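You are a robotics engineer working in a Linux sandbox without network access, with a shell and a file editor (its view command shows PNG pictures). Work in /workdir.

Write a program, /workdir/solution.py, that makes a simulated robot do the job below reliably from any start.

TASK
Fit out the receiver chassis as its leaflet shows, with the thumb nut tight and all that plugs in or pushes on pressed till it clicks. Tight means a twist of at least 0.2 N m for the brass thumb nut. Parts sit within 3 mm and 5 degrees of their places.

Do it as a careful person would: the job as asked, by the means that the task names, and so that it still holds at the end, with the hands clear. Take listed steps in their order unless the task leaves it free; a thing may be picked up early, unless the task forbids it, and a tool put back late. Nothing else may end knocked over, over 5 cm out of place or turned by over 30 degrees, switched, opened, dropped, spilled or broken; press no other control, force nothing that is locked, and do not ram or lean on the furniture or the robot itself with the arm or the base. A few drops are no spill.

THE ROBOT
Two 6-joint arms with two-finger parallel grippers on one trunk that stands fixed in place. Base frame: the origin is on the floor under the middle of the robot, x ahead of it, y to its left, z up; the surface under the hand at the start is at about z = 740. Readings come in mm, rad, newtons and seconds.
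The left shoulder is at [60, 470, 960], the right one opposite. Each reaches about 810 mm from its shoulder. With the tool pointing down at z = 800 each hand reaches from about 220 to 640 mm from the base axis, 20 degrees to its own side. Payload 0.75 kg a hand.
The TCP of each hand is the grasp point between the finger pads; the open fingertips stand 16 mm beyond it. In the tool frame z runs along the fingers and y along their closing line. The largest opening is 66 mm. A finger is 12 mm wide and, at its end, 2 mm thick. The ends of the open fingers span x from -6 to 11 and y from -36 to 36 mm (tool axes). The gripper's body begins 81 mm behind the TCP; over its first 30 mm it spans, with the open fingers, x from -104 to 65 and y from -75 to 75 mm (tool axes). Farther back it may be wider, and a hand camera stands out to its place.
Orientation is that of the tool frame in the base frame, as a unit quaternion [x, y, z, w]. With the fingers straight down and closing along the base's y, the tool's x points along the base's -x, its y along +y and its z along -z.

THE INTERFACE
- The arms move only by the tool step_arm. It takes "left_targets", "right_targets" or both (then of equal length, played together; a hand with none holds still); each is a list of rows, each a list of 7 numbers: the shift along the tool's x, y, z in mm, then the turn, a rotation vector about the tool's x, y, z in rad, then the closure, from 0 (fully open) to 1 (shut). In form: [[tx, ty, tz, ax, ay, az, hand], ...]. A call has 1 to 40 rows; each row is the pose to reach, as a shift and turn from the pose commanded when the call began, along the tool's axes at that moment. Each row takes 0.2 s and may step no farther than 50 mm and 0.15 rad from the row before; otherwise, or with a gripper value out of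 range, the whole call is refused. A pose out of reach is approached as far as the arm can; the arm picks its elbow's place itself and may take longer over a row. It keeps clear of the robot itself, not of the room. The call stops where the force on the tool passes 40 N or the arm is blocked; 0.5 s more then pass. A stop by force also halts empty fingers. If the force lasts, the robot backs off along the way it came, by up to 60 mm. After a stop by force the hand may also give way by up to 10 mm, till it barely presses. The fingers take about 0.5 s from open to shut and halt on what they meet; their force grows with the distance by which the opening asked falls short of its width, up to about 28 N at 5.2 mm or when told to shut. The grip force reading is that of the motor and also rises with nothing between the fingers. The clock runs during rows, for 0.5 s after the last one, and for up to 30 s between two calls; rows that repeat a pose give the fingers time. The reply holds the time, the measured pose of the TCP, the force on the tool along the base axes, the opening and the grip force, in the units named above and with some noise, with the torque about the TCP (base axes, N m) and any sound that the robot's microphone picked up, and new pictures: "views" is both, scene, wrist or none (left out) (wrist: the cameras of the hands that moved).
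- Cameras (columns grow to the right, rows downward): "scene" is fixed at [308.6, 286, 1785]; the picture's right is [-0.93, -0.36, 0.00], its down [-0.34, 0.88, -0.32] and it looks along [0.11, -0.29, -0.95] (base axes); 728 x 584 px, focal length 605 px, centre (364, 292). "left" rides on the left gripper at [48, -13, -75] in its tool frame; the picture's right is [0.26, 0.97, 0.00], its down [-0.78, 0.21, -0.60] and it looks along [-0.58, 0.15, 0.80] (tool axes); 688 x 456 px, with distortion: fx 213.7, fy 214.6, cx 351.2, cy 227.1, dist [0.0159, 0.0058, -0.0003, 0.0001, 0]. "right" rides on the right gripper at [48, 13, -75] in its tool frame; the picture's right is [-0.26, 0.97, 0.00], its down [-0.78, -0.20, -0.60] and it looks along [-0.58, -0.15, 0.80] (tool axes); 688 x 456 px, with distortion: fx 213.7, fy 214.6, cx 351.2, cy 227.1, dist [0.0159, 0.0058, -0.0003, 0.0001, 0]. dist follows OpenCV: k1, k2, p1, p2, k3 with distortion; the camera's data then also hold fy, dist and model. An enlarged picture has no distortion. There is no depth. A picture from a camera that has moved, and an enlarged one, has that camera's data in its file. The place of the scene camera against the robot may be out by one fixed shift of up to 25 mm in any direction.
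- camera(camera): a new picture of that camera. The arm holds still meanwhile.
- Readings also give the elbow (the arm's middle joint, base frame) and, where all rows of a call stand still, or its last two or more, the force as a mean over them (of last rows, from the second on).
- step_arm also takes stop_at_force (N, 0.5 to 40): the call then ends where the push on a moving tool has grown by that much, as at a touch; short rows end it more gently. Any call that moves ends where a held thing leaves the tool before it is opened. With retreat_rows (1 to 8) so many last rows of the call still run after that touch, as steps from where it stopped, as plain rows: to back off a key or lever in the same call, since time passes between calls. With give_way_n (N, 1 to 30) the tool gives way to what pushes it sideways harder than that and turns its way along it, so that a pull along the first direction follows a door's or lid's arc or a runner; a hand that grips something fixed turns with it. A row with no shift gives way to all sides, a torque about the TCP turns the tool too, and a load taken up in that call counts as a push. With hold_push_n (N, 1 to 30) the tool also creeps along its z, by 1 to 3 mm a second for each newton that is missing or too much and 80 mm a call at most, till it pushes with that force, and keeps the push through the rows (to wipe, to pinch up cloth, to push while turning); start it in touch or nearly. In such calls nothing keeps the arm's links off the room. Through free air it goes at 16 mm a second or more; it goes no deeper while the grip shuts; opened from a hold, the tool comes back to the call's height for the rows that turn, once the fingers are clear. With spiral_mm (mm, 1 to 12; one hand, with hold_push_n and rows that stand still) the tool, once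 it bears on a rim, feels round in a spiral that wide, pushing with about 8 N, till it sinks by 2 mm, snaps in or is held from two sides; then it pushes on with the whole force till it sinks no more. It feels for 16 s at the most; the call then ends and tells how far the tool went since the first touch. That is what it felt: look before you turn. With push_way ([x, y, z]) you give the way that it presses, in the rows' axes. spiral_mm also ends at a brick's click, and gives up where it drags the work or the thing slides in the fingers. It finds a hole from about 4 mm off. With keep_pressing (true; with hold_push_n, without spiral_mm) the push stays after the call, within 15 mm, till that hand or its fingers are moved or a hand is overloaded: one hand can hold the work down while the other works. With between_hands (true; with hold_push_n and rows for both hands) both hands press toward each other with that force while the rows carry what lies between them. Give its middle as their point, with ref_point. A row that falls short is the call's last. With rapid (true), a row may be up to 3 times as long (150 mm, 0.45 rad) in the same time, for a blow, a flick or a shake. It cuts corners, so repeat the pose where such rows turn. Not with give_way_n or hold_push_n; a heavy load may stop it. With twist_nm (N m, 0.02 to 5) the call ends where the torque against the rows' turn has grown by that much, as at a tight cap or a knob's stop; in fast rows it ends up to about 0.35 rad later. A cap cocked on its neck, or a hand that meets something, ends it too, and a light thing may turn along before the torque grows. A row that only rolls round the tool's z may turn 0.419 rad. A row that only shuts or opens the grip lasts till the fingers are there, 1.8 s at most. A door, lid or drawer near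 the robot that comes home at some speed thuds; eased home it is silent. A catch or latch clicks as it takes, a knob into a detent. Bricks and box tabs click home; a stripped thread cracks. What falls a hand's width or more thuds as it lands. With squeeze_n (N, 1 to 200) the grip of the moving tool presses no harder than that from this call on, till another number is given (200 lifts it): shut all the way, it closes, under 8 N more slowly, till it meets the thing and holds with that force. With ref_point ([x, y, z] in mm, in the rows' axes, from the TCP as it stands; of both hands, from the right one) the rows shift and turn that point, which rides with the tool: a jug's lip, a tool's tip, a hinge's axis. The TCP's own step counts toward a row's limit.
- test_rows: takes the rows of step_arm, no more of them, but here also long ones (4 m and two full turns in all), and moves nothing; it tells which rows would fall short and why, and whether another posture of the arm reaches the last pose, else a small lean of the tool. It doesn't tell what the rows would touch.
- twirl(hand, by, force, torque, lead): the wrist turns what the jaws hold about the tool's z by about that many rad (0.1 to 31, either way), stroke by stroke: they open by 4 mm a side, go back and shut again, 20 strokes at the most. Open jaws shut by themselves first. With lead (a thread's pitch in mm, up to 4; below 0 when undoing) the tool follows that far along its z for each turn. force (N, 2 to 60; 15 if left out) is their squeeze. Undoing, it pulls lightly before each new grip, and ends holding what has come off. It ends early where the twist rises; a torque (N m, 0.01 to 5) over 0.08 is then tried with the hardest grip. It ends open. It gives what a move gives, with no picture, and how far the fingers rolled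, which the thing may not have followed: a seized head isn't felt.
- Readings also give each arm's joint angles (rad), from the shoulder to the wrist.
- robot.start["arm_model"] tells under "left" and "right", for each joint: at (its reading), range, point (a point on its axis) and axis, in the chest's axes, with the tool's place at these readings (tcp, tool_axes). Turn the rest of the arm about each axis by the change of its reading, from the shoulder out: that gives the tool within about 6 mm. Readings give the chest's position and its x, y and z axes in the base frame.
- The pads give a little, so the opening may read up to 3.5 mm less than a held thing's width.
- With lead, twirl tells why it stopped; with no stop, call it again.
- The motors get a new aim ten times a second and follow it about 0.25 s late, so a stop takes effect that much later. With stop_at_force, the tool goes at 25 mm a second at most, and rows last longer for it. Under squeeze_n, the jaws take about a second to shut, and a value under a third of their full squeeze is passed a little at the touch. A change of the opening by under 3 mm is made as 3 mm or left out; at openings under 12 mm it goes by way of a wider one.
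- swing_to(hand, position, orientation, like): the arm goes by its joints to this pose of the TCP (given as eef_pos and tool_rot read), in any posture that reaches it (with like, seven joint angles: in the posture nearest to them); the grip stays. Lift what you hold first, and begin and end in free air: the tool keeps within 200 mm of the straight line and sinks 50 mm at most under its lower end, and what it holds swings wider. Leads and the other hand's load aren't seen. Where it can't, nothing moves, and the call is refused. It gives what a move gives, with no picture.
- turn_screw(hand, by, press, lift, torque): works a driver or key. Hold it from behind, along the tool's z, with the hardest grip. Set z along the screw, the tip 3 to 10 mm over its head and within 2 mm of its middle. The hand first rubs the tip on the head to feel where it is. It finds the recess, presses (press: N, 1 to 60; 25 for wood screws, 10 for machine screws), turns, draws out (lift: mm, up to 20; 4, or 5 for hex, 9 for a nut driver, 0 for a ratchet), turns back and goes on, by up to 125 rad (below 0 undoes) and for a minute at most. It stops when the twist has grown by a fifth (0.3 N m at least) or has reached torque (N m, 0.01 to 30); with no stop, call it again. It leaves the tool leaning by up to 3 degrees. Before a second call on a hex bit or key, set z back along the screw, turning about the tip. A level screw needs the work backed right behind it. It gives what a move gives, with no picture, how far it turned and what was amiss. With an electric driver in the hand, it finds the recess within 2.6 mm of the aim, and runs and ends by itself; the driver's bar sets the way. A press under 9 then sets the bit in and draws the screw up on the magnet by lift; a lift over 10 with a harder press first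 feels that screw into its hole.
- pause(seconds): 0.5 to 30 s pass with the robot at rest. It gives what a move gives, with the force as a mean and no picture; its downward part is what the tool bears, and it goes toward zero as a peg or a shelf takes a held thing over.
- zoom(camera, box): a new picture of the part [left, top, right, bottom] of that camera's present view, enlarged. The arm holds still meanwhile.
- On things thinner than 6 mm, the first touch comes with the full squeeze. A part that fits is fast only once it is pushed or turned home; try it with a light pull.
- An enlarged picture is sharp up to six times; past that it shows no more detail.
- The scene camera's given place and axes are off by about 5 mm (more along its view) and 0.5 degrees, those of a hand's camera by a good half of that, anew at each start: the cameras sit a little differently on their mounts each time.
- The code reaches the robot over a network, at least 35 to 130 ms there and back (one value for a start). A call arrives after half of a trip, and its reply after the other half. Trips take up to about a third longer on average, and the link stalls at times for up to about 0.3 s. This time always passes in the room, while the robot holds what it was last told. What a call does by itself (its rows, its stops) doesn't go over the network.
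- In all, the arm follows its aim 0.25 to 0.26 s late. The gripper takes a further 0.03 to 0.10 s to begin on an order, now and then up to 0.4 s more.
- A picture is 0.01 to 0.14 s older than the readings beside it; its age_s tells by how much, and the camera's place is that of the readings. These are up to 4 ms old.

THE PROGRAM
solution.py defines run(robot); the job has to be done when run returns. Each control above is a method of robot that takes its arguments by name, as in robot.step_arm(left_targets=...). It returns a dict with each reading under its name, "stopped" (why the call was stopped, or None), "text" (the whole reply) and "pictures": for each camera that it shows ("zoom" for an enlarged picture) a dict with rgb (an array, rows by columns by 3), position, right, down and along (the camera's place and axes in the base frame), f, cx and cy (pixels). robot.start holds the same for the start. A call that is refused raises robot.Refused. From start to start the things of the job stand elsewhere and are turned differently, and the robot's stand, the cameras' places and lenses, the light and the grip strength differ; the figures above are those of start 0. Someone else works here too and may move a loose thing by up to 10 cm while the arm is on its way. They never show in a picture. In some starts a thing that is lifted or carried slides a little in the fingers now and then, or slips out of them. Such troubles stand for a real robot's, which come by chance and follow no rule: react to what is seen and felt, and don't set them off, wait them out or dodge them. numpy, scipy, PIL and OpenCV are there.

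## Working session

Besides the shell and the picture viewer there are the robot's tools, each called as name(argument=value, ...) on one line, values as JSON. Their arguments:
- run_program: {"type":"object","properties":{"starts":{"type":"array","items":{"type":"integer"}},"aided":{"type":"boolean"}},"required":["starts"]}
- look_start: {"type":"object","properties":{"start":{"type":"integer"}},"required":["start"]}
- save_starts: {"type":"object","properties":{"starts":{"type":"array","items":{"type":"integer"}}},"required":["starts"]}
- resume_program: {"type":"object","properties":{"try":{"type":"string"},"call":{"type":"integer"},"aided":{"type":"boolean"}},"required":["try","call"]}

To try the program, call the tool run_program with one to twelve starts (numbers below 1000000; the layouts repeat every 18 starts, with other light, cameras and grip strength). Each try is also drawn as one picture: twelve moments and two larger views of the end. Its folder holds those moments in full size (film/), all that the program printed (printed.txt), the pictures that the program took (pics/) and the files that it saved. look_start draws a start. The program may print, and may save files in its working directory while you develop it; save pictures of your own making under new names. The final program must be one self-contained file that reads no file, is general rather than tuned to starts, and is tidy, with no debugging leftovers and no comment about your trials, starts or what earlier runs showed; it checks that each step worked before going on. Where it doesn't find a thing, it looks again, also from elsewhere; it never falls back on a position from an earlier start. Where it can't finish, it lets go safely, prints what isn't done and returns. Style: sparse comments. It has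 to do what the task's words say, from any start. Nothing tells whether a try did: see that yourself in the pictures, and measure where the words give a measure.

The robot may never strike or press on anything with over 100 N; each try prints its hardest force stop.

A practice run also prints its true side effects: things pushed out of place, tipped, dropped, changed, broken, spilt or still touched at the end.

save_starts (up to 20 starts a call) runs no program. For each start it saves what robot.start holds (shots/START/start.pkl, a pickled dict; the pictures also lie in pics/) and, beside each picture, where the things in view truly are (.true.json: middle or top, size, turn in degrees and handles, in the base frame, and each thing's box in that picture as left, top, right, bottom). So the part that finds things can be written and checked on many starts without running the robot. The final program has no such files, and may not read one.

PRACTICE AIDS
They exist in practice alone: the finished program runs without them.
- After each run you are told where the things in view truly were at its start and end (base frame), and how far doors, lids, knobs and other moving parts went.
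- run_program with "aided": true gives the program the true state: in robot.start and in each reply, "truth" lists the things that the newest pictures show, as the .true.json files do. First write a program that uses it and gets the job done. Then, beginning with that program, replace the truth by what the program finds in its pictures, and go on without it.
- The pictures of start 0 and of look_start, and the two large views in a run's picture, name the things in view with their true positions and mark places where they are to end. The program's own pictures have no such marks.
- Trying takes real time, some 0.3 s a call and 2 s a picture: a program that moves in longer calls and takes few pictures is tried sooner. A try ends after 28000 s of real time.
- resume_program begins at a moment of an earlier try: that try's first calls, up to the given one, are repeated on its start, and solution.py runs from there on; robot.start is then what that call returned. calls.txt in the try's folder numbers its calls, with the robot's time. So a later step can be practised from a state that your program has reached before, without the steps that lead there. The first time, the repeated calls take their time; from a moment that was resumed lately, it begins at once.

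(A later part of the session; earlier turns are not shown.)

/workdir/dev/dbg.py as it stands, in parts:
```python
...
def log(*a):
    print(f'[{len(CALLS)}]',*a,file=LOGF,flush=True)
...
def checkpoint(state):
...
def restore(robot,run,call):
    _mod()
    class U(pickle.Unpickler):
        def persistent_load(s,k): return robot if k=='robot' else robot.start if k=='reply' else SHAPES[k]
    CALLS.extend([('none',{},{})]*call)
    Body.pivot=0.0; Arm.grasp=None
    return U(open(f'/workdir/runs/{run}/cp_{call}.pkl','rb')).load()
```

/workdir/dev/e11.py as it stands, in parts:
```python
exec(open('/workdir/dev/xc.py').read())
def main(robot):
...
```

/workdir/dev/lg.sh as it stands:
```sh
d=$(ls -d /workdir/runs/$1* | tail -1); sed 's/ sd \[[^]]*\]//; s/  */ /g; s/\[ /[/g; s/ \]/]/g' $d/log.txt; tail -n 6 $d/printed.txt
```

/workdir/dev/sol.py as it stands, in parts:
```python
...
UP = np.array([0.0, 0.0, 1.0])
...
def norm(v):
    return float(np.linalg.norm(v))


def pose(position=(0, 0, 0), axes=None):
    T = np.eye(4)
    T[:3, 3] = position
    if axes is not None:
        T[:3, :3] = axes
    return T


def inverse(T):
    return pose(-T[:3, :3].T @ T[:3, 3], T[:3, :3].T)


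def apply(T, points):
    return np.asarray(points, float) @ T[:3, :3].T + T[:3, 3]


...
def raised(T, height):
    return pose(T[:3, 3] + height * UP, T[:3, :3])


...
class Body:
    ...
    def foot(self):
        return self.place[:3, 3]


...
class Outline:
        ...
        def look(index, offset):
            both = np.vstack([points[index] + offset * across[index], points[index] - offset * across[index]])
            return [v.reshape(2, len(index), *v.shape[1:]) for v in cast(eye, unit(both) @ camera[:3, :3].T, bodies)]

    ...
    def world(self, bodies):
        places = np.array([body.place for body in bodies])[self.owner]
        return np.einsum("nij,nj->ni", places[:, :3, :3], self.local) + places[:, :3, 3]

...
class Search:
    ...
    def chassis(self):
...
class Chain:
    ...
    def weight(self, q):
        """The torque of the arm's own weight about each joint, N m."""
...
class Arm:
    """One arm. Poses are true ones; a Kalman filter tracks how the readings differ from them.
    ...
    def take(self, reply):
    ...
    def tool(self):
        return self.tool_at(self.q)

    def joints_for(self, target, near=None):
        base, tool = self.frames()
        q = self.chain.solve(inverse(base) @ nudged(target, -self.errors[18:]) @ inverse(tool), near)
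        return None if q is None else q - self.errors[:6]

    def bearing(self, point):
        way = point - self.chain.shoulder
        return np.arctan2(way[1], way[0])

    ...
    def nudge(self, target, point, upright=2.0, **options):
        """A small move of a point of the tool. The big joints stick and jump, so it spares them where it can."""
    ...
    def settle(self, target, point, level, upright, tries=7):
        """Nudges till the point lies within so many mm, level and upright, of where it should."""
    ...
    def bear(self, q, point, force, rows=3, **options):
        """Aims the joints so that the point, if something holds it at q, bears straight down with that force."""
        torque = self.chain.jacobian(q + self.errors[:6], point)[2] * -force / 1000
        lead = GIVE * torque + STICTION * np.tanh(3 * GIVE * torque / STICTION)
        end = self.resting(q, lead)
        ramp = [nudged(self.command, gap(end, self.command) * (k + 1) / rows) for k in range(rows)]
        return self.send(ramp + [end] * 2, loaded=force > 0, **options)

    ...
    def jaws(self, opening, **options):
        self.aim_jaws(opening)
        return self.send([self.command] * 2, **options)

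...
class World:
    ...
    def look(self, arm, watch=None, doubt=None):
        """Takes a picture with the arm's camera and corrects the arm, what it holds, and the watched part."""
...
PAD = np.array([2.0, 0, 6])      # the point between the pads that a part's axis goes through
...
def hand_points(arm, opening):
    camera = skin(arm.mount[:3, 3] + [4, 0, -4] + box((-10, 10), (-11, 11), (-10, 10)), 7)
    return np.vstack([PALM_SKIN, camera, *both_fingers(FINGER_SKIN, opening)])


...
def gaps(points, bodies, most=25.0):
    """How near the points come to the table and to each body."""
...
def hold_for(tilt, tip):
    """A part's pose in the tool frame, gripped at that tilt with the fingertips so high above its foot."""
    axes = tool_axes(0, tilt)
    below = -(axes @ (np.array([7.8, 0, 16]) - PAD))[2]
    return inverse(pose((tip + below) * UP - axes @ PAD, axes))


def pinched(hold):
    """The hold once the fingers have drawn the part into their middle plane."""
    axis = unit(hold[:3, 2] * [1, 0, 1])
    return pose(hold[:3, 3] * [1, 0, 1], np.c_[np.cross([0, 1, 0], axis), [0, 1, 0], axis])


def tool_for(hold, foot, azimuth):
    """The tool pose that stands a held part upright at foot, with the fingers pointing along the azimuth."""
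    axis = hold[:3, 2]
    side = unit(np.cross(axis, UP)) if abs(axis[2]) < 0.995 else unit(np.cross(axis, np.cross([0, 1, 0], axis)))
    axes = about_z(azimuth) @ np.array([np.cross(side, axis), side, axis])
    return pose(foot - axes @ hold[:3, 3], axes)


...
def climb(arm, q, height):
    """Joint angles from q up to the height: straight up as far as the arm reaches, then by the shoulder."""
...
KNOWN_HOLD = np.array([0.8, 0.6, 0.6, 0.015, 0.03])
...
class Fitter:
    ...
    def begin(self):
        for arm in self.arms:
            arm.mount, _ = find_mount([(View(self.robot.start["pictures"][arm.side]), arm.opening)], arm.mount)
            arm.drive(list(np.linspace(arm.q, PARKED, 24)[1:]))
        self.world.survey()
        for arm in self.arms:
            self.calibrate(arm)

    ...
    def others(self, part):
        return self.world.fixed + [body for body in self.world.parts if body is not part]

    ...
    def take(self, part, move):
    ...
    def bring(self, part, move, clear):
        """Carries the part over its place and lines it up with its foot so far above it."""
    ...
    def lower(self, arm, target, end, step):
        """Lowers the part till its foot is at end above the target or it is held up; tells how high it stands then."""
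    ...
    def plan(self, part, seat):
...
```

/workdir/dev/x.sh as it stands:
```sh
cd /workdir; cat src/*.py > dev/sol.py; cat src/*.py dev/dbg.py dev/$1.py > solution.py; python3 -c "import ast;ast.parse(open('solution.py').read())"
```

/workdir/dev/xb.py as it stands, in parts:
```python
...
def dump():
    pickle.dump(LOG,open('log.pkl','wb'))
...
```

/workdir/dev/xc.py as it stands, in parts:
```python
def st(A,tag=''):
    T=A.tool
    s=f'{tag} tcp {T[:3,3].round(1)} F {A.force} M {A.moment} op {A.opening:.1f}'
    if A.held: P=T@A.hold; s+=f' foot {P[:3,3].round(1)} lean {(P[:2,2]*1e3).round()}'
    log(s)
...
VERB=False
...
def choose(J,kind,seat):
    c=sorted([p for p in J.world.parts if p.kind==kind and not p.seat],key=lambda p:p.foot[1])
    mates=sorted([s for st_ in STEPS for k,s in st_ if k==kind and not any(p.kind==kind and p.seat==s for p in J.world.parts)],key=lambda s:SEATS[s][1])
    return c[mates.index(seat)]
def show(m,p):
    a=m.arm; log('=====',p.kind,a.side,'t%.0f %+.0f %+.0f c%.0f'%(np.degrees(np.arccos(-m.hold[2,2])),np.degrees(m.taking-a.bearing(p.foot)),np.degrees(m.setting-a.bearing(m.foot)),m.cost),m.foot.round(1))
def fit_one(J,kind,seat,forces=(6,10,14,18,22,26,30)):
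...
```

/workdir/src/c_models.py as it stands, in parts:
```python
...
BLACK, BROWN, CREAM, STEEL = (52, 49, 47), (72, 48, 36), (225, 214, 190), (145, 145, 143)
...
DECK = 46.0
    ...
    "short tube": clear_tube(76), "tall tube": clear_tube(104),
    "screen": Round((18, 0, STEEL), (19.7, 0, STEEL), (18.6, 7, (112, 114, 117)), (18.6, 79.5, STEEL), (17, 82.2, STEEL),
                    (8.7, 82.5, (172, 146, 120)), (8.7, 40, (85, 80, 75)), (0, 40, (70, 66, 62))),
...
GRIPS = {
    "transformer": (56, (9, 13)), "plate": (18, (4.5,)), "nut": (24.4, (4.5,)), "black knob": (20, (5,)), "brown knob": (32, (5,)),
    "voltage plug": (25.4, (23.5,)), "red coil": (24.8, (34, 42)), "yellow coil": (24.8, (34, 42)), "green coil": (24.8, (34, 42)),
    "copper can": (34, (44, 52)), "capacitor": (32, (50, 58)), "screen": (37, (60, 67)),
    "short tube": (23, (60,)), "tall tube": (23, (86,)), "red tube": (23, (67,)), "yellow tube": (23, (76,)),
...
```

View /workdir/pics/m1.png

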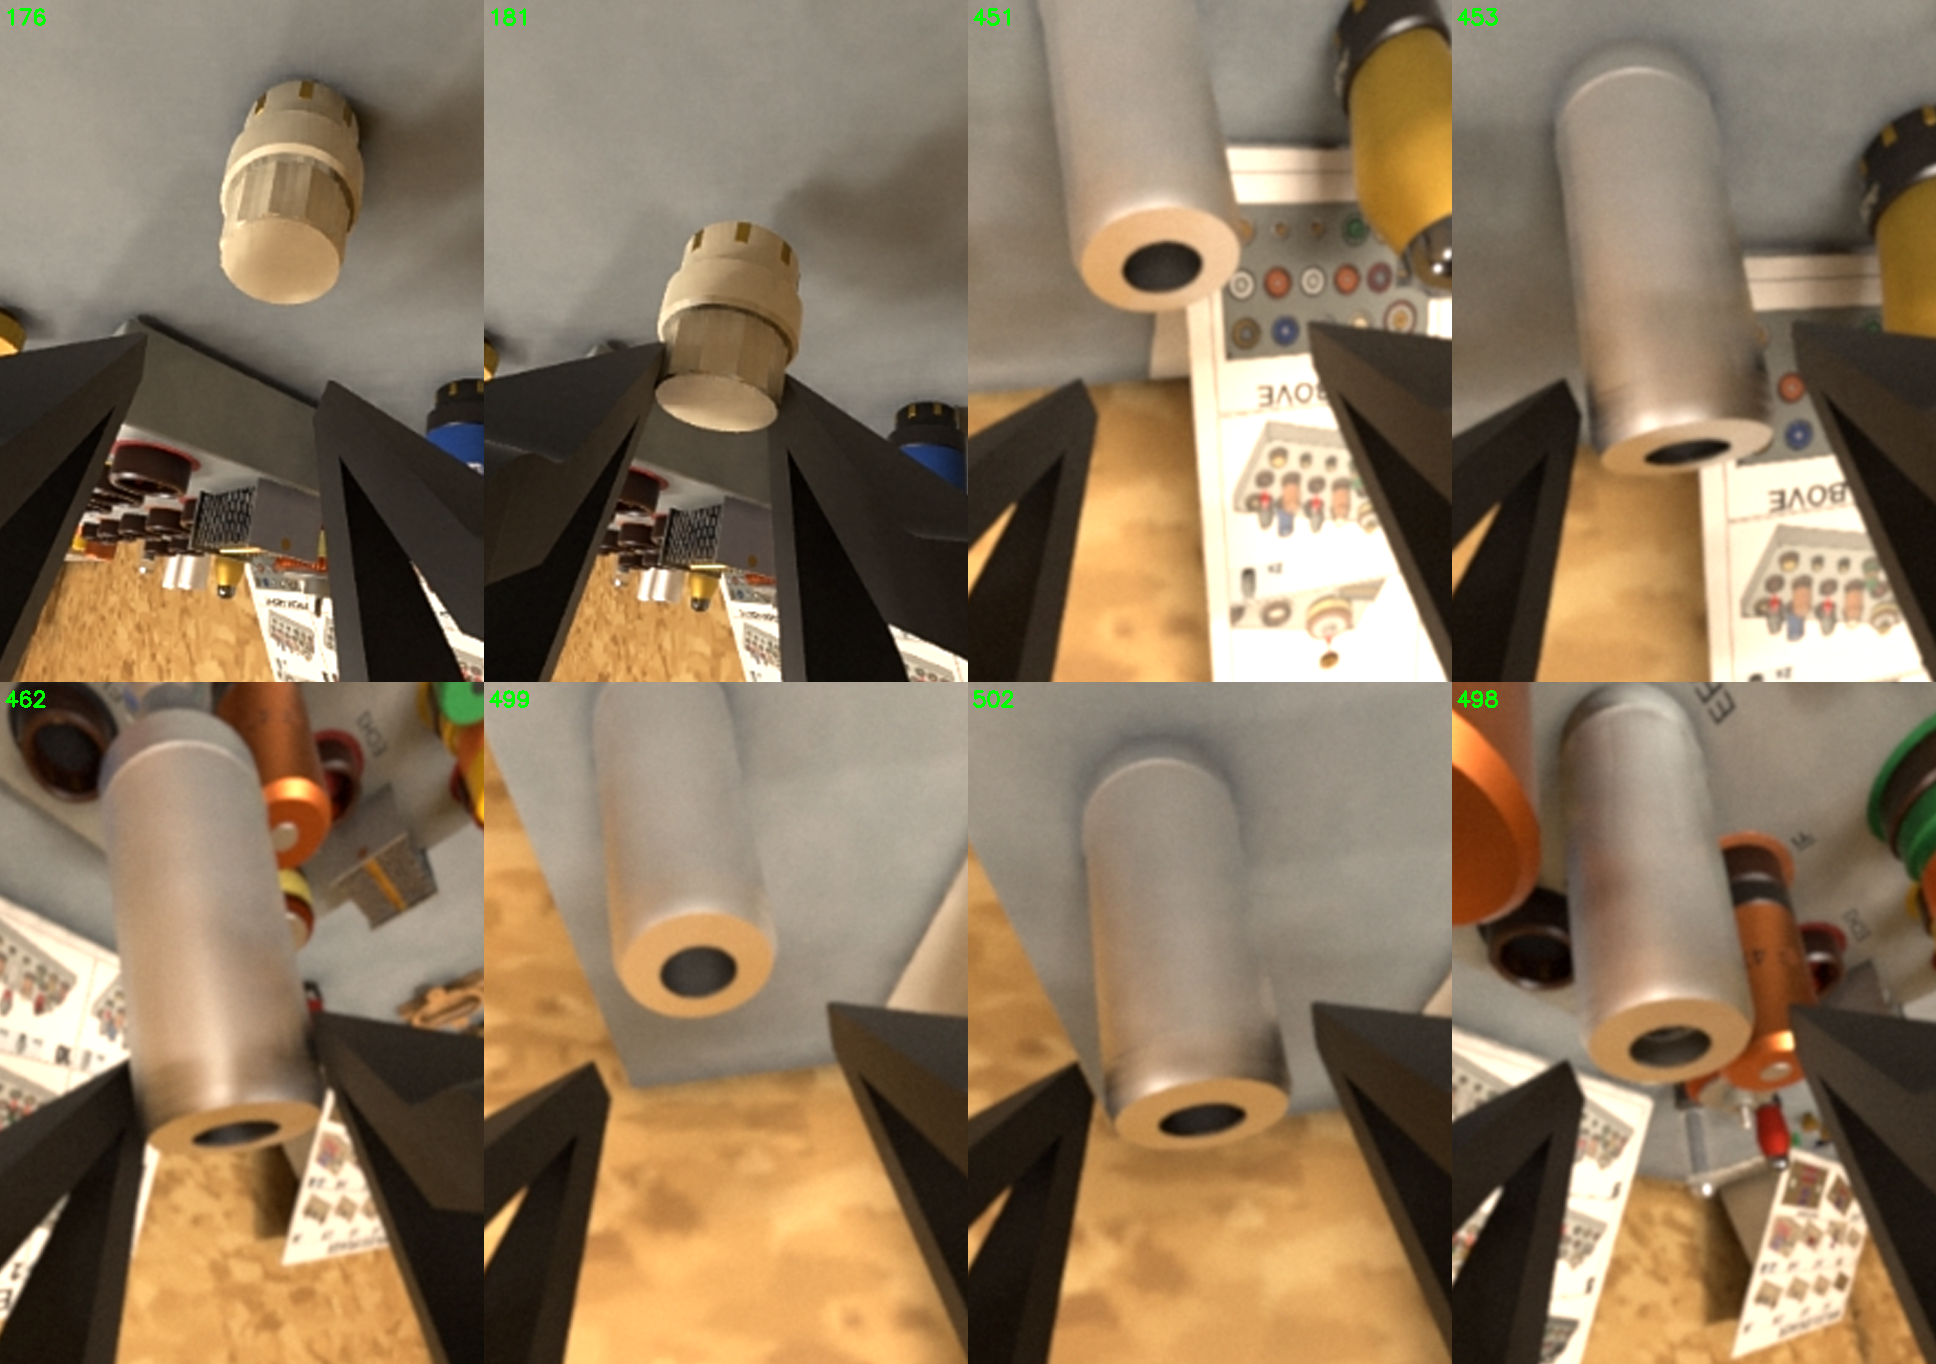

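```bash
cd /workdir; python3 - <<'E'
def sub(f,a,b):
    s=open(f).read(); assert a in s,(f,a); open(f,'w').write(s.replace(a,b))
sub('src/c_models.py','(19.7, 0, STEEL), (18.6, 7, (112, 114, 117)), (18.6, 79.5, STEEL)','(19.6, 0, STEEL), (19.6, 8, (118, 120, 122)), (18.6, 9, (175, 168, 162)), (18.6, 79.5, STEEL)')
sub('src/c_models.py','"screen": (37, (60, 67))','"screen": (39, (60, 67))')
sub('src/c_models.py','(24.8, (34, 42))','(24, (34, 42))')
sub('src/c_models.py','"nut": (24.4, (4.5,))','"nut": (24.4, (5,))')
s=open('dev/xc.py').read()
s+='''
MOVES=[]
_drive=Arm.drive
def drive(A,path,*a,**k):
    q0,l0=A.q.copy(),A.lead.copy(); r=_drive(A,path,*a,**k)
    MOVES.append((A.side,q0,l0,np.array(path),A.q.copy(),A.force.copy(),A.held and A.held.kind,A.chain.weight(A.q),sys._getframe(1).f_code.co_name,sys._getframe(3).f_code.co_name,len(CALLS)))
    pickle.dump(MOVES,open('moves.pkl','wb')); return r
Arm.drive=drive
'''
open('dev/xc.py','w').write(s)
E
cat > dev/e12.py <<'E'
exec(open('/workdir/dev/xc.py').read())
def main(robot):
    global VERB
    J=Fitter(robot); J.begin(); checkpoint(J)
    fit_one(J,'transformer','post'); fit_one(J,'plate','post')
    p=choose(J,'nut','post'); m=J.plan(p,'post'); show(m,p); J.take(p,m); A=m.arm; checkpoint((J,p,m))
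    pts=hand_points(A,38); b=A.bearing(m.foot)
    for tilt in (25,30,35,40,45,50,55):
        h=hold_for(np.radians(tilt),5); s=''
        for a in range(-80,81,10):
            T=tool_for(h,m.foot+5*UP,b+np.radians(a)); q=A.joints_for(T)
            s+=' -' if q is None else ' %.1f/%.1f/%d'%(q[2],q[4],gaps(apply(T,pts),J.others(p)).min())
        log(tilt,s)
    m.setting=b+np.radians(35); VERB=True
    J.bring(p,m,16)
    T=tool_for(A.hold,m.foot,m.setting)
    A.settle(raised(T,14.5),A.hold[:3,3],0.5,1.5)
    J.lower(A,T,0,2); J.world.look(A,p,KNOWN_HOLD); checkpoint((J,p,m))
E
sh dev/x.sh e12
```

```text
(no output)
```

run_program(starts=[0])

```text
start 0: the program ran to its end; ended at 205 s after 87 calls; force stops 0; side effects: rx nut is still touched; picture: runs/021_start0/film.png
truly, at the start (base frame, mm): ring transformer middle [380.0, 247.0, 754.0], turned -77.0 degrees; clamping plate middle [361.0, 328.0, 746.0], turned -119.0 degrees; brass thumb nut middle [405.0, 131.0, 747.0], turned -73.0 degrees; small black knob middle [395.0, -87.0, 749.0], turned -129.0 degrees; small black knob middle [368.0, -219.0, 749.0], turned -116.0 degrees; brown tuning knob middle [398.0, -280.0, 749.0], turned -107.0 degrees; cream voltage plug middle [450.0, 277.0, 758.0], turned -56.0 degrees; red coil middle [518.0, -191.0, 769.0], turned -52.0 degrees; yellow coil middle [577.0, -276.0, 769.0], turned -33.0 degrees; green coil middle [496.0, -270.0, 769.0], turned 38.0 degrees; copper coil can middle [577.0, -201.0, 775.0], turned 66.0 degrees; copper coil can middle [587.0, 350.0, 775.0], turned 85.0 degrees; big blue capacitor middle [577.0, 241.0, 778.0], turned 127.0 degrees; short clear tube middle [642.0, 248.0, 778.0], turned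 168.0 degrees; short clear tube middle [644.0, -218.0, 778.0], turned -155.0 degrees; silver screening can middle [704.0, -206.0, 781.0], turned -94.0 degrees
truly, at the end (base frame, mm): ring transformer middle [604.0, 135.0, 801.0], turned -24.0 degrees; clamping plate middle [603.0, 135.0, 821.0], turned -84.0 degrees; brass thumb nut middle [605.0, 135.0, 846.0], turned -65.0 degrees; small black knob middle [395.0, -87.0, 749.0], turned -129.0 degrees; small black knob middle [368.0, -219.0, 749.0], turned -116.0 degrees; brown tuning knob middle [398.0, -280.0, 749.0], turned -107.0 degrees; cream voltage plug middle [450.0, 277.0, 758.0], turned -56.0 degrees; red coil middle [518.0, -191.0, 769.0], turned -52.0 degrees; yellow coil middle [577.0, -276.0, 769.0], turned -33.0 degrees; green coil middle [496.0, -270.0, 769.0], turned 38.0 degrees; copper coil can middle [577.0, -201.0, 775.0], turned 66.0 degrees; copper coil can middle [587.0, 350.0, 775.0], turned 85.0 degrees; big blue capacitor middle [577.0, 241.0, 778.0], turned 127.0 degrees; short clear tube middle [642.0, 248.0, 778.0], turned 168.0 degrees; short clear tube middle [644.0, -218.0, 778.0], turned -155.0 degrees; silver screening can middle [704.0, -206.0, 781.0], turned -94.0 degrees
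```

```bash
cd /workdir; sh dev/lg.sh 021 | sed 's/ M \[[^]]*\]//; s/ tcp \[[^]]*\]//; s/ to \[[^]]*\]//; s/\(look [a-z]* ov [0-9.]*\) n [0-9]* d \[[^]]*\] \[[^]]*\]/\1/' | cut -c1-200 | tail -n +9
```

```text
[23] checkpoint
[23] ===== transformer left t35 -40 +10 c3 [612.5 127.8 787.]
[27] look left ov 0.66 | transformer sup 0.69/192 d [-0.16 0.24 -0.]
[27] settle True 0 [-0.36 1.68 2.6 -2.66 -10.9 -4.41]
[28] look left ov 0.60 | transformer sup 0.60/197 d [0.02 -0.18 -0.]
[29] settle True 1 [-0.05 -0.96 1. 1.6 2.56 -8.93]
[30] jaws F [0.1 0.5 5.4] op 55.6
[31] look left ov 0.67 | transformer sup 0.74/178 held d [-0.09 0.09 -0.24] [-0.33 -13.65 0.]
[32] look left ov 0.72 | transformer sup 0.71/177 held d [-0.11 0.02 -0.37] [-1.07 -8.27 -0.]
[33] look left ov 0.71 | transformer sup 0.70/175 held d [0. 0.05 -0.45] [0.18 -8.56 -0.]
[40] settle True 7 [-0.21 0.15 1.31 -3.22 -4.4 -13.16]
[42] lower 19.4 (19) n 2 F [0.8 0.2 -2.1] op 55.6 foot [611.6 127.6 806.4] lean [-2. 1.]
[45] lower 0.1 (0) n 3 F [-3.2 2.4 1.4] op 55.6 foot [612.7 127.4 787.1] lean [-4. 0.]
[46] bear 4 F [-0.5 1.1 8.7] op 55.6 foot [613.2 127.3 787.] lean [-6. 2.]
[47] bear 0 F [-0.1 0.5 1.3] op 55.6 foot [613.1 127.3 787.] lean [-6. 2.]
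[48] look left ov 0.67 | transformer sup 0.75/112 held d [-0.04 0.04 -0.49] [-1.2 -4.9 -0.]
[48] after F [-0.1 0.5 1.3] op 55.6 foot [612.6 127.5 787.] lean [-4. 3.]
[49] jaws F [2. -1.7 -0.6] op 65.5
[50] look left ov 0.69 | transformer sup 0.70/171 d [0.22 -0.06 -0.08]
[50] SEATED transformer [0.3 -0.4 -0.] [-9. -3.]
[50] checkpoint
[50] ===== plate left t35 -40 +0 c22 [612.5 127.8 815.]
[52] look left ov 0.63 | plate sup 0.73/68 d [-0.03 -0.06 -0.]
[53] settle True 1 [0.63 -0.37 -0.56 5.21 -3.93 -3.25]
[54] look left ov 0.54 | plate sup 0.57/64 d [0.36 -0.47 -0.]
[55] settle True 1 [-0.57 0.18 -0.34 2.03 4.17 3.09]
[56] jaws F [-0.7 0.2 2.4] op 16.8
[57] look left ov 0.64 | plate sup 0.71/60 held d [0.64 0.25 0.35] [-2.04 3.78 0.]
[58] look left ov 0.67 | plate sup 0.83/59 held d [0.56 0.07 0.44] [-0.42 3.42 -0.]
[59] look left ov 0.65 | plate sup 0.84/59 held d [0.59 0.12 0.36] [-0.24 7.72 0.]
[59] settle True 0 [-0.33 0.01 1.28 -3.66 -7.58 0.48]
[63] lower 17.8 (19.5) n 4 F [2.3 -1.4 0.8] op 16.8 foot [611.8 127.9 832.8] lean [-9. 2.]
[69] lower 0.3 (0) n 6 F [-3.2 1.5 7.3] op 16.8 foot [613.5 127.5 815.3] lean [-12. 8.]
[70] bear 4 F [-1.9 1.2 12.8] op 16.8 foot [613.5 127.5 815.2] lean [-13. 8.]
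[71] bear 0 F [-3. 1. 6.4] op 16.8 foot [613.5 127.5 815.2] lean [-13. 9.]
[72] look left ov 0.68 | plate sup 0.79/28 held d [0.21 -0.04 0.63] [1.56 15.27 0.]
[72] after F [-3. 1. 6.4] op 16.8 foot [612.5 127.7 815.3] lean [-7. 3.]
[73] jaws F [-2.4 0.9 -0.5] op 29.0
[74] look left ov 0.69 | plate sup 0.76/63 d [0.2 -0.03 1.14]
[74] SEATED plate [0.2 -0.2 1.4] [33. -13.]
[74] checkpoint
[74] ===== nut left t30 +40 +0 c11 [612.5 127.8 827.]
[75] look left ov 0.71 | nut sup 0.49/50 d [-0.81 0.37 0.]
[75] settle True 0 [-1.09 1.32 0.75 3.51 1.65 0.9]
[76] look left ov 0.63 | nut sup 0.36/55 d [-0.25 -0.16 -0.]
[77] settle True 1 [0.6 -0.13 1.06 -4.99 -1.33 3.11]
[78] jaws F [-0.1 1.8 3.3] op 23.1
[79] look left ov 0.72 | nut sup 0.49/33 held d [-0.25 -0.01 -0.43] [-1.32 18.88 0.]
[79] checkpoint
[79] 25 - - - 0.6/1.3/13 0.8/1.1/13 0.9/1.0/13 0.9/1.0/13 1.0/0.9/13 1.0/0.9/13 1.0/0.9/13 0.9/1.0/13 0.9/1.0/13 0.7/1.1/13 0.6/1.3/13 - - -
[79] 30 - - 0.5/1.4/13 0.7/1.2/13 0.9/1.0/13 1.0/0.9/13 1.1/0.8/13 1.1/0.7/13 1.1/0.7/13 1.1/0.7/13 1.1/0.8/13 1.0/0.9/13 0.9/1.0/13 0.7/1.2/13 0.5/1.4/13 - -
[79] 35 - - 0.6/1.3/13 0.8/1.1/13 1.0/0.9/13 1.1/0.8/13 1.2/0.7/13 1.2/0.6/13 1.2/0.6/13 1.2/0.6/13 1.2/0.7/13 1.1/0.8/13 1.0/0.9/13 0.8/1.1/13 0.6/1.3/13 - -
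[79] 40 - - 0.7/1.2/13 0.9/1.0/13 1.1/0.8/13 1.2/0.7/13 1.3/0.5/13 1.3/0.4/13 1.3/0.4/13 1.3/0.4/13 1.3/0.5/13 1.2/0.7/13 1.1/0.8/13 0.9/1.0/13 0.7/1.2/13 - -
[79] 45 - 0.2/1.5/13 0.8/1.2/13 1.0/1.0/13 1.2/0.8/13 1.3/0.6/13 1.4/0.5/13 1.4/0.3/13 1.4/0.3/13 1.4/0.3/13 1.3/0.4/13 1.3/0.6/13 1.1/0.8/13 1.0/1.0/13 0.8/1.2/13 - -
[79] 50 - 0.4/1.5/13 0.8/1.2/13 1.0/1.0/13 1.2/0.8/13 1.3/0.6/13 1.4/0.4/13 1.5/0.2/13 1.5/0.1/13 1.5/0.2/13 1.4/0.4/13 1.3/0.6/13 1.2/0.8/13 1.0/1.0/13 0.8/1.2/13 0.3/1.5/13 -
[79] 55 - 0.4/1.4/14 0.9/1.2/14 1.1/1.0/14 1.3/0.8/14 1.4/0.6/14 1.5/0.4/14 1.5/0.2/14 1.6/0.0/14 1.5/0.2/14 1.5/0.4/14 1.4/0.6/14 1.3/0.8/14 1.1/1.0/14 0.8/1.2/14 0.4/1.5/14 -
[80] look left ov 0.76 | nut sup 0.79/33 held d [-0.24 -0.04 -0.34] [1.29 -2.55 -0.]
[81] look left ov 0.75 | nut sup 0.74/33 held d [-0.33 0.01 -0.34] [0.48 -1.9 -0.]
[82] nudge F [-7.2 5.4 -1.2] op 23.1 foot [612.3 127.7 840.7] lean [6. -0.]
[82] settle True 1 [0.18 0.15 0.78 -0.11 -5.54 -1.67]
[83] nudge F [-4.3 3.9 -0.2] op 23.1 foot [612.7 127.1 838.3] lean [5. 3.]
[84] nudge F [-7.9 4.5 2.9] op 23.1 foot [612.7 127.3 838.] lean [7. 2.]
[85] nudge F [-10.5 6.6 5.1] op 23.1 foot [612.8 127.4 837.9] lean [3. -1.]
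[86] nudge F [-8.9 3.6 6.9] op 23.1 foot [613. 127.3 837.9] lean [-2. -0.]
[86] lower 10.9 (0) n 4 F [-8.9 3.6 6.9] op 23.1 foot [613. 127.3 837.9] lean [-2. -0.]
[87] look left ov 0.74 | nut sup 0.69/33 held d [-0.06 -0.03 -0.39] [1.41 8.68 -0.]
[87] checkpoint
```

```bash
cd /workdir; cat > dev/e13.py <<'E'
exec(open('/workdir/dev/xc.py').read())
def cone(A,m,a0,a1,z,push,step=4):
    b=A.bearing(m.foot); n=int(abs(a1-a0)/step)+1; path=[A.q]
    for a in np.linspace(a0,a1,n+1)[1:]: path.append(A.joints_for(tool_for(A.hold,[*m.foot[:2],z],b+np.radians(a)),path[-1]))
    A.drive(path[1:],push=push); st(A,f'cone {a1}')
def main(robot):
    J,p,m=restore(robot,'021_start0',87); A=m.arm
    a=35
    for a1 in (20,5,-10,-25,-40,-50):
        cone(A,m,a,a1,(A.tool@A.hold)[2,3]-.3,2.0); a=a1
    A.bear(A.q,A.hold[:3,3],0); J.world.look(A,p,KNOWN_HOLD); checkpoint((J,p,m))
    T=A.tool
    for k in (2,4,6): A.nudge(raised(T,k),A.hold[:3,3],1.0); st(A,'pull')
E
sh dev/x.sh e13; cat >> dev/lg.sh <<'E'
E
cat > dev/ls.sh <<'E'
sh /workdir/dev/lg.sh $1 | sed 's/ tcp \[[^]]*\]//; s/ to \[[^]]*\]//; s/\(look [a-z]* ov [0-9.]*\) n [0-9]* d \[[^]]*\] \[[^]]*\]/\1/' | cut -c1-220
E
```

```text
(no output)
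```

resume_program(try="021_start0", call=87)

```text
start 0: the program ran to its end; ended at 219 s after 11 calls; force stops 0; side effects: rx nut is still touched; picture: runs/022_start0/film.png
truly, at the start (base frame, mm): ring transformer middle [380.0, 247.0, 754.0], turned -77.0 degrees; clamping plate middle [361.0, 328.0, 746.0], turned -119.0 degrees; brass thumb nut middle [405.0, 131.0, 747.0], turned -73.0 degrees; small black knob middle [395.0, -87.0, 749.0], turned -129.0 degrees; small black knob middle [368.0, -219.0, 749.0], turned -116.0 degrees; brown tuning knob middle [398.0, -280.0, 749.0], turned -107.0 degrees; cream voltage plug middle [450.0, 277.0, 758.0], turned -56.0 degrees; red coil middle [518.0, -191.0, 769.0], turned -52.0 degrees; yellow coil middle [577.0, -276.0, 769.0], turned -33.0 degrees; green coil middle [496.0, -270.0, 769.0], turned 38.0 degrees; copper coil can middle [577.0, -201.0, 775.0], turned 66.0 degrees; copper coil can middle [587.0, 350.0, 775.0], turned 85.0 degrees; big blue capacitor middle [577.0, 241.0, 778.0], turned 127.0 degrees; short clear tube middle [642.0, 248.0, 778.0], turned 168.0 degrees; short clear tube middle [644.0, -218.0, 778.0], turned -155.0 degrees; silver screening can middle [704.0, -206.0, 781.0], turned -94.0 degrees
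truly, at the end (base frame, mm): ring transformer middle [603.0, 135.0, 801.0], turned -23.0 degrees; clamping plate middle [603.0, 135.0, 821.0], turned -84.0 degrees; brass thumb nut middle [602.0, 135.0, 841.0], turned -153.0 degrees; small black knob middle [395.0, -87.0, 749.0], turned -129.0 degrees; small black knob middle [368.0, -219.0, 749.0], turned -116.0 degrees; brown tuning knob middle [398.0, -280.0, 749.0], turned -107.0 degrees; cream voltage plug middle [450.0, 277.0, 758.0], turned -56.0 degrees; red coil middle [518.0, -191.0, 769.0], turned -52.0 degrees; yellow coil middle [577.0, -276.0, 769.0], turned -33.0 degrees; green coil middle [496.0, -270.0, 769.0], turned 38.0 degrees; copper coil can middle [577.0, -201.0, 775.0], turned 66.0 degrees; copper coil can middle [587.0, 350.0, 775.0], turned 85.0 degrees; short clear tube middle [644.0, -218.0, 778.0], turned -155.0 degrees; silver screening can middle [704.0, -206.0, 781.0], turned -94.0 degrees; silver screening can middle [728.0, -302.0, 781.0], turned -96.0 degrees; red tube middle [672.0, 313.0, 782.0], turned -104.0 degrees
```

```bash
cd /workdir; sh dev/ls.sh 022
```

```text
[88] cone 20 F [3.2 -3.1 2.9] M [0.12 0.13 0.08] op 23.1 foot [613.2 126.8 837.9] lean [-4. 2.]
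[89] cone 5 F [1.7 -2.5 4.4] M [0.13 0.13 0.03] op 23.1 foot [613.1 126.7 837.3] lean [-4. 1.]
[90] cone -10 F [-11.4 5.7 6.7] M [0.08 -0.19 0.04] op 23.1 foot [612.3 127.9 833.3] lean [4. -3.]
[91] cone -25 F [-15.2 6.8 10.5] M [0.13 0.01 0.06] op 23.1 foot [612.4 127.9 833.1] lean [2. -4.]
[92] cone -40 F [-14.4 6.6 9.] M [0.17 -0.12 0.12] op 23.1 foot [612.9 127.7 833.] lean [1. 2.]
[93] cone -50 F [-4.4 2. 7.3] M [0.14 0.24 0.03] op 23.1 foot [613. 127.7 833.] lean [0. 2.]
[94] bear 0 F [-0.5 1.3 5.2] M [0.15 0.22 -0.12] op 23.1 foot [612.9 127.7 833.] lean [2. 3.]
[95] look left ov 0.70 | nut sup 0.62/33 held d [-0.23 -0.1 -0.22] [-1.54 -5.83 -0.]
[95] checkpoint
[96] pull F [-8.1 3.5 0.4] M [-0.14 -0.15 -0.01] op 23.1 foot [611.8 128.3 833.6] lean [4. 15.]
[97] pull F [-10.5 3.9 -5.2] M [-0.14 -0.15 0.12] op 23.1 foot [611.6 128.3 833.8] lean [4. 11.]
[98] pull F [-10.3 2.4 -8.5] M [-0.18 -0.25 0.04] op 23.1 foot [610.6 129.1 833.8] lean [8. -0.]
```

```bash
cd /workdir; cat > dev/e14.py <<'E'
exec(open('/workdir/dev/xc.py').read())
def cone(A,hold,foot,a0,a1,push,step=4,**kw):
    b=A.bearing(foot); n=int(abs(a1-a0)/step)+1; path=[A.q]
    for a in np.linspace(a0,a1,n+1)[1:]: path.append(A.joints_for(tool_for(hold,foot,b+np.radians(a)),path[-1]))
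    A.drive(path[1:],push=push,**kw)
def main(robot):
    J,p,m=restore(robot,'022_start0',95); A=m.arm; foot=(A.tool@A.hold)[:3,3]; foot[:2]=m.foot[:2]
    hold=hold_for(np.radians(35),6.5); b=A.bearing(m.foot)
    for k in range(30):
        A.jaws(37); p.place=pose(foot); A.held=None; p.pivot=0
        cone(A,hold,foot+1*UP,-48,48,0,step=6,views='wrist')
        J.world.look(A,p,np.array([.2,.2,1,.003,.003])); foot[2]=p.foot[2]
        A.settle(tool_for(hold,foot,b+np.radians(48)),PAD,1.0,1.5)
        A.jaws(0); h=pinched(inverse(A.tool)@pose(foot)); s=f'STROKE {k} z {foot[2]:.1f} op {A.opening}'
        for a in (48,16,-16):
            cone(A,h,foot,a,a-32,0.0); s+=f' | F {A.force.round()} Mz {A.moment[2]:.2f} {((A.tool@h)[:3,3]-foot).round(1)}'
        log(s)
        if k%5==4: checkpoint((J,p,m,foot))
    A.jaws(37); A.drive(climb(A,A.q,900)[1:])
E
sh dev/x.sh e14
```

```text
(no output)
```

resume_program(try="022_start0", call=95)

```text
start 0: the program ran to its end; ended at 731 s after 239 calls; force stops 0; side effects: none; picture: runs/023_start0/film.png
truly, at the start (base frame, mm): ring transformer middle [380.0, 247.0, 754.0], turned -77.0 degrees; clamping plate middle [361.0, 328.0, 746.0], turned -119.0 degrees; brass thumb nut middle [405.0, 131.0, 747.0], turned -73.0 degrees; small black knob middle [395.0, -87.0, 749.0], turned -129.0 degrees; small black knob middle [368.0, -219.0, 749.0], turned -116.0 degrees; brown tuning knob middle [398.0, -280.0, 749.0], turned -107.0 degrees; cream voltage plug middle [450.0, 277.0, 758.0], turned -56.0 degrees; red coil middle [518.0, -191.0, 769.0], turned -52.0 degrees; yellow coil middle [577.0, -276.0, 769.0], turned -33.0 degrees; green coil middle [496.0, -270.0, 769.0], turned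 38.0 degrees; copper coil can middle [577.0, -201.0, 775.0], turned 66.0 degrees; copper coil can middle [587.0, 350.0, 775.0], turned 85.0 degrees; big blue capacitor middle [577.0, 241.0, 778.0], turned 127.0 degrees; short clear tube middle [642.0, 248.0, 778.0], turned 168.0 degrees; short clear tube middle [644.0, -218.0, 778.0], turned -155.0 degrees; silver screening can middle [704.0, -206.0, 781.0], turned -94.0 degrees
truly, at the end (base frame, mm): ring transformer middle [588.0, 141.0, 801.0], turned -20.0 degrees; clamping plate middle [588.0, 142.0, 821.0], turned -81.0 degrees; brass thumb nut middle [588.0, 141.0, 835.0], turned -142.0 degrees; small black knob middle [395.0, -87.0, 749.0], turned -129.0 degrees; small black knob middle [368.0, -219.0, 749.0], turned -116.0 degrees; brown tuning knob middle [398.0, -280.0, 749.0], turned -107.0 degrees; cream voltage plug middle [450.0, 277.0, 758.0], turned -56.0 degrees; red coil middle [518.0, -191.0, 769.0], turned -52.0 degrees; yellow coil middle [577.0, -276.0, 769.0], turned -33.0 degrees; green coil middle [496.0, -270.0, 769.0], turned 38.0 degrees; copper coil can middle [577.0, -201.0, 775.0], turned 66.0 degrees; copper coil can middle [587.0, 350.0, 775.0], turned 85.0 degrees; big blue capacitor middle [577.0, 241.0, 778.0], turned 127.0 degrees; short clear tube middle [642.0, 248.0, 778.0], turned 168.0 degrees; short clear tube middle [644.0, -218.0, 778.0], turned -155.0 degrees; silver screening can middle [704.0, -206.0, 781.0], turned -94.0 degrees
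```

```bash
cd /workdir; sh dev/lg.sh 023 | grep -E 'STROKE|\*|Error|Trouble|check'; sh dev/lg.sh 023 | grep -E 'look' | head -30 | cut -c1-140 | awk 'NR%3==1'
```

```text
[104] STROKE 0 z 832.9 op 23.8 | F [12. -8. 1.] Mz 0.02 [-0. 0. -0.3] | F [-4. 0. -0.] Mz 0.03 [-2.5 1.9 -0.2] | F [-10. 4. 2.] Mz 0.06 [-2. 2.1 -0.5]
[111] STROKE 1 z 832.5 op 23.8 | F [3. -5. 0.] Mz 0.09 [0. -0.3 -0.3] | F [-8. 4. 0.] Mz 0.05 [-0.3 -0.7 -0.3] | F [-10. 4. -0.] Mz 0.07 [-0.7 -0.9 -0.6]
[118] STROKE 2 z 832.0 op 23.8 | F [4. -3. -1.] Mz 0.10 [-0.1 -0.2 -0.2] | F [-7. 3. -0.] Mz 0.02 [-0.4 -0.8 -0.3] | F [-8. 3. -0.] Mz 0.11 [-0.8 -0.7 -0.1]
[125] STROKE 3 z 831.9 op 23.1 | F [4. -5. -0.] Mz 0.09 [0.2 -0.2 -0.1] | F [-6. 3. 1.] Mz 0.05 [-0.7 -0.6 -0.2] | F [-10. 3. 0.] Mz 0.05 [-1. -0.7 -0.3]
[132] STROKE 4 z 831.4 op 23.8 | F [2. -2. -2.] Mz 0.11 [0.1 -0.4 -0.2] | F [-9. 3. -0.] Mz 0.04 [-0.2 -0.8 -0.3] | F [-11. 5. 1.] Mz 0.10 [-0.6 -1. -0.5]
[132] checkpoint
[138] STROKE 5 z 831.3 op 23.8 | F [5. -5. -1.] Mz 0.06 [-0.2 0. -0.1] | F [-7. 3. 0.] Mz 0.12 [-0.4 -0.1 -0.1] | F [-7. 2. 0.] Mz 0.08 [-0.7 -0. -0.2]
[146] STROKE 6 z 830.9 op 23.1 | F [4. -3. -2.] Mz 0.09 [-0.1 0.1 -0.2] | F [-8. 2. 1.] Mz 0.06 [-0.4 -0.2 -0.2] | F [-9. 2. 1.] Mz 0.06 [-0.8 -0.3 -0.4]
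[152] STROKE 7 z 830.7 op 23.8 | F [3. -3. -1.] Mz 0.10 [-0.1 0.1 -0.3] | F [-10. 5. 1.] Mz 0.07 [-0.6 -0.5 -0.4] | F [-8. 2. -1.] Mz 0.08 [-0.6 -0.4 -0.5]
[160] STROKE 8 z 830.3 op 23.8 | F [3. -3. 1.] Mz 0.11 [-0.1 -0.2 -0.1] | F [-12. 6. 2.] Mz 0.07 [-0.2 -0.6 -0.3] | F [-11. 4. 1.] Mz 0.09 [-0.4 -2. -0.3]
[167] STROKE 9 z 830.3 op 23.4 | F [4. -4. -0.] Mz 0.06 [0.1 -0.1 -0.1] | F [-7. 2. 0.] Mz 0.06 [-0.4 -0.2 -0.3] | F [-10. 3. 1.] Mz 0.07 [-0.6 0.2 -0.4]
[167] checkpoint
[175] STROKE 10 z 829.9 op 23.8 | F [4. -4. -1.] Mz 0.09 [-0.2 0.2 -0.5] | F [-5. 2. 1.] Mz 0.05 [-0.2 -0.1 -0.5] | F [-9. 4. 1.] Mz 0.06 [-0.7 -0.1 -0.4]
[185] STROKE 11 z 829.5 op 23.4 | F [4. -4. -1.] Mz 0.08 [-0.1 0. -0.3] | F [-7. 2. 0.] Mz 0.06 [-0.4 -0. -0.1] | F [-9. 1. 1.] Mz 0.11 [-0.8 -0. -0.3]
[191] STROKE 12 z 829.5 op 23.4 | F [2. -2. -1.] Mz 0.10 [0. 0.2 -0.5] | F [-7. 2. 1.] Mz 0.04 [0. -0.4 -0.2] | F [-9. 2. -1.] Mz 0.09 [-0.7 -0.5 -0.2]
[201] STROKE 13 z 829.1 op 23.8 | F [2. -3. 0.] Mz 0.09 [-0. 0. -0.] | F [-7. 3. 0.] Mz 0.06 [-0.5 0. -0.2] | F [-10. 5. 2.] Mz 0.10 [-0.7 0.1 -0.2]
[208] STROKE 14 z 828.7 op 23.4 | F [4. -3. -1.] Mz 0.06 [0.8 -0.5 -0.4] | F [-6. 2. -0.] Mz 0.06 [0.1 -1. -0.4] | F [-7. 2. 1.] Mz 0.12 [-0.5 -1. -0.4]
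[208] checkpoint
[216] STROKE 15 z 828.7 op 23.4 | F [4. -4. 0.] Mz 0.07 [0.6 -0.1 -0.3] | F [-8. 5. 2.] Mz 0.06 [0.1 -0.5 -0.5] | F [-10. 4. 1.] Mz 0.03 [-0.5 -0.7 -0.5]
[222] STROKE 16 z 828.1 op 23.8 | F [1. -3. 0.] Mz 0.10 [0.1 0.1 -0.4] | F [-10. 4. 2.] Mz 0.06 [-0.3 -0.2 -0.4] | F [-11. 4. 0.] Mz 0.08 [-0.6 0.1 -0.1]
[230] STROKE 17 z 828.0 op 23.8 | F [3. -4. -0.] Mz 0.04 [0.3 -0.2 -0.4] | F [-5. 2. 0.] Mz 0.03 [0.2 -0.8 0.] | F [-10. 3. 1.] Mz 0.08 [-0.5 -0.9 -0.3]
[236] STROKE 18 z 827.7 op 23.4 | F [4. -5. -1.] Mz 0.08 [-0.2 0.2 -0.1] | F [-8. 3. 0.] Mz 0.07 [-0.1 -0.1 -0.5] | F [-8. 2. -0.] Mz 0.09 [-0.7 -0.1 -0.1]
[242] STROKE 19 z 827.5 op 23.8 | F [2. -4. -0.] Mz 0.10 [-0. -0. -0.3] | F [-11. 4. 1.] Mz 0.09 [-0.1 -0. -0.7] | F [-10. 4. 0.] Mz 0.08 [-0.6 0.2 -0.3]
[242] checkpoint
[249] STROKE 20 z 827.1 op 23.4 | F [3. -4. 0.] Mz 0.06 [0.8 -0.4 -0.3] | F [-7. 4. 2.] Mz 0.07 [-0.1 -0.4 -0.2] | F [-9. 3. -0.] Mz 0.09 [-0.5 -0.2 -0.3]
[256] STROKE 21 z 826.8 op 23.8 | F [3. -3. 0.] Mz 0.09 [0. 0. -0.1] | F [-8. 4. 2.] Mz 0.06 [-0.2 -0.2 -0.2] | F [-10. 3. 1.] Mz 0.21 [-0.3 -0. -0.4]
[262] * step_arm stopped in row 8 (left hand): the held thing left the tool; the commanded pose is now the measured one stopped in row 8 (left hand): the held thing left the tool; the commanded pose is now the measured one
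[263] STROKE 22 z 826.7 op 23.8 | F [8. -5. -2.] Mz 0.34 [3.3 -0.9 -0.1] | F [1. -0. 2.] Mz -0.02 [0.5 -1.6 7.8] | F [-8. 4. 0.] Mz 0.03 [4.5 -2.5 17.1]
[271] * step_arm stopped in row 10 (left hand): the held thing left the tool; the commanded pose is now the measured one stopped in row 10 (left hand): the held thing left the tool; the commanded pose is now the measured one
[271] STROKE 23 z 826.4 op 23.8 | F [8. -7. -2.] Mz 0.40 [2. -0.7 -0.3] | F [-0. -3. -3.] Mz 0.25 [-0.1 -3.4 0.2] | F [-1. 0. 1.] Mz 0.03 [-6.4 -10.1 5.1]
[284] STROKE 24 z 826.4 op 20.6 | F [-2. 0. 18.] Mz 0.26 [0.7 2.5 -0.2] | F [-2. -1. 20.] Mz 0.27 [2.1 -6. 0.3] | F [-2. -4. 20.] Mz 0.49 [-5.8 -8.7 0.]
[284] checkpoint
[295] * step_arm stopped in row 4 (left hand): the held thing left the tool; the commanded pose is now the measured one stopped in row 4 (left hand): the held thing left the tool; the commanded pose is now the measured one
[297] STROKE 25 z 826.4 op 19.9 | F [0. -0. 0.] Mz 0.02 [3.7 2.4 3.8] | F [-7. 3. 0.] Mz 0.01 [5.8 -1.6 18.2] | F [-7. 3. 0.] Mz 0.08 [3. -1.2 4.8]
[304] * step_arm stopped in row 3 (left hand): the held thing left the tool; the commanded pose is now the measured one stopped in row 3 (left hand): the held thing left the tool; the commanded pose is now the measured one
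[306] STROKE 26 z 826.4 op 22.0 | F [-1. 1. -0.] Mz -0.04 [9.4 4.9 3.6] | F [-6. 2. 0.] Mz 0.03 [5.1 -2.5 16.8] | F [-6. 1. 1.] Mz 0.08 [2.2 -4.3 8.1]
[314] * step_arm stopped in row 5 (left hand): the held thing left the tool; the commanded pose is now the measured one stopped in row 5 (left hand): the held thing left the tool; the commanded pose is now the measured one
[316] STROKE 27 z 826.4 op 22.4 | F [-2. 1. 1.] Mz -0.05 [8.3 4.2 4.7] | F [-7. 3. 0.] Mz 0.01 [5. -2.5 17.3] | F [-4. 1. 3.] Mz 0.12 [3.8 -3.8 8.6]
[323] * step_arm stopped in row 6 (left hand): the held thing left the tool; the commanded pose is now the measured one stopped in row 6 (left hand): the held thing left the tool; the commanded pose is now the measured one
[324] STROKE 28 z 826.4 op 23.4 | F [11. -8. -4.] Mz 0.07 [4.5 -2.2 0.3] | F [0. -0. -0.] Mz -0.03 [0.4 -3.3 6.1] | F [-8. 3. 0.] Mz 0.03 [4.1 -3.4 17.7]
[330] * step_arm stopped in row 3 (left hand): the held thing left the tool; the commanded pose is now the measured one stopped in row 3 (left hand): the held thing left the tool; the commanded pose is now the measured one
[332] STROKE 29 z 826.4 op 18.2 | F [0. 0. 1.] Mz -0.02 [3.8 -0. 3.2] | F [-6. 3. 1.] Mz 0.02 [5.2 -2.1 17.9] | F [-6. 2. 1.] Mz 0.07 [1.6 -2.8 5.1]
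[332] checkpoint
[97] look left ov 0.73 n 618 d [0.77 -0.51 -0.44] [2.22 1.43 -1.53] | nut sup 0.76/56 d [-0.04 0. -0.65]
[120] look left ov 0.71 n 606 d [0.24 0.01 -0.04] [-0.27 0.52 0.8] | nut sup 0.71/56 d [-0.05 0.07 -0.14]
[140] look left ov 0.70 n 603 d [0.04 -0.07 -0.16] [-0.92 0.65 0.7] | nut sup 0.71/57 d [-0.06 0.06 -0.43]
[162] look left ov 0.70 n 615 d [0.15 0.04 -0.15] [0.8 -0.25 -0.19] | nut sup 0.71/57 d [-0.07 0.07 -0.03]
[187] look left ov 0.69 n 625 d [-0.03 0.07 -0.06] [0.22 0.42 0.35] | nut sup 0.74/56 d [-0.06 0.06 -0.08]
[210] look left ov 0.69 n 626 d [0.05 0.17 -0.18] [0.48 0.01 0.39] | nut sup 0.79/47 d [-0.07 0.04 -0.05]
[232] look left ov 0.70 n 626 d [-0.01 0.21 0.08] [0.71 0.11 0.16] | nut sup 0.77/50 d [-0.05 -0.03 -0.26]
[251] look left ov 0.70 n 622 d [0.05 -0.15 -0.03] [-0.39 0.28 0.2] | nut sup 0.75/54 d [-0.07 0. -0.27]
[273] look left ov 0.40 n 615 d [-0.27 0.18 0.1] [-0.56 -0.68 -1.46] | nut sup 0.15/53 d [0. 0. 0.]
[308] look left ov 0.39 n 630 d [-0.06 0.04 0.02] [-0.12 -0.15 -0.32] | nut sup 0.15/54 d [0. 0. 0.]
```

```bash
cd /workdir
cat > dev/e15.py <<'E'
exec(open('/workdir/dev/xc.py').read())
def cone(A,hold,foot,a0,a1,push,step=4,**kw):
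    b=A.bearing(foot); n=int(abs(a1-a0)/step)+1; path=[A.q]
    for a in np.linspace(a0,a1,n+1)[1:]: path.append(A.joints_for(tool_for(hold,foot,b+np.radians(a)),path[-1]))
    return A.drive(path[1:],push=push,**kw)
def main(robot):
    J,p,m,foot=restore(robot,'023_start0',242); A=m.arm
    hold=hold_for(np.radians(35),6.5); b=A.bearing(m.foot); done=False
    for k in range(6):
        A.jaws(37); p.place=pose(foot); A.held=None; p.pivot=0
        cone(A,hold,foot+1*UP,-48,48,0,step=6,views='wrist')
        J.world.look(A,p,np.array([.2,.2,1,.003,.003])); foot[2]=p.foot[2]
        A.settle(tool_for(hold,foot,b+np.radians(48)),PAD,1.0,1.5)
        A.jaws(0); h=pinched(inverse(A.tool)@pose(foot)); log(f'STROKE {k} z {foot[2]:.1f} op {A.opening}')
        if k==0: cone(A,h,foot,48,-48,0,twist_nm=0.08); continue
        for a in range(48,-48,-6):
            ok=cone(A,h,foot,a,a-6,0.0,step=3,wait=2); d=(A.tool@h)[:3,3]-foot
            M=A.moment[2]+np.cross(A.tool[:3,3]-foot,A.force)[2]/1000
            log(f'S {a-6} F {A.force.round()} Mz {A.moment[2]:.2f} {M:.2f} {d.round(1)} op {A.opening}')
            if not ok or norm(d[:2])>3: done=True; break
        if done: break
    A.jaws(37); A.drive(climb(A,A.q,900)[1:])
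E
sh dev/x.sh e15
```

```text
(no output)
```

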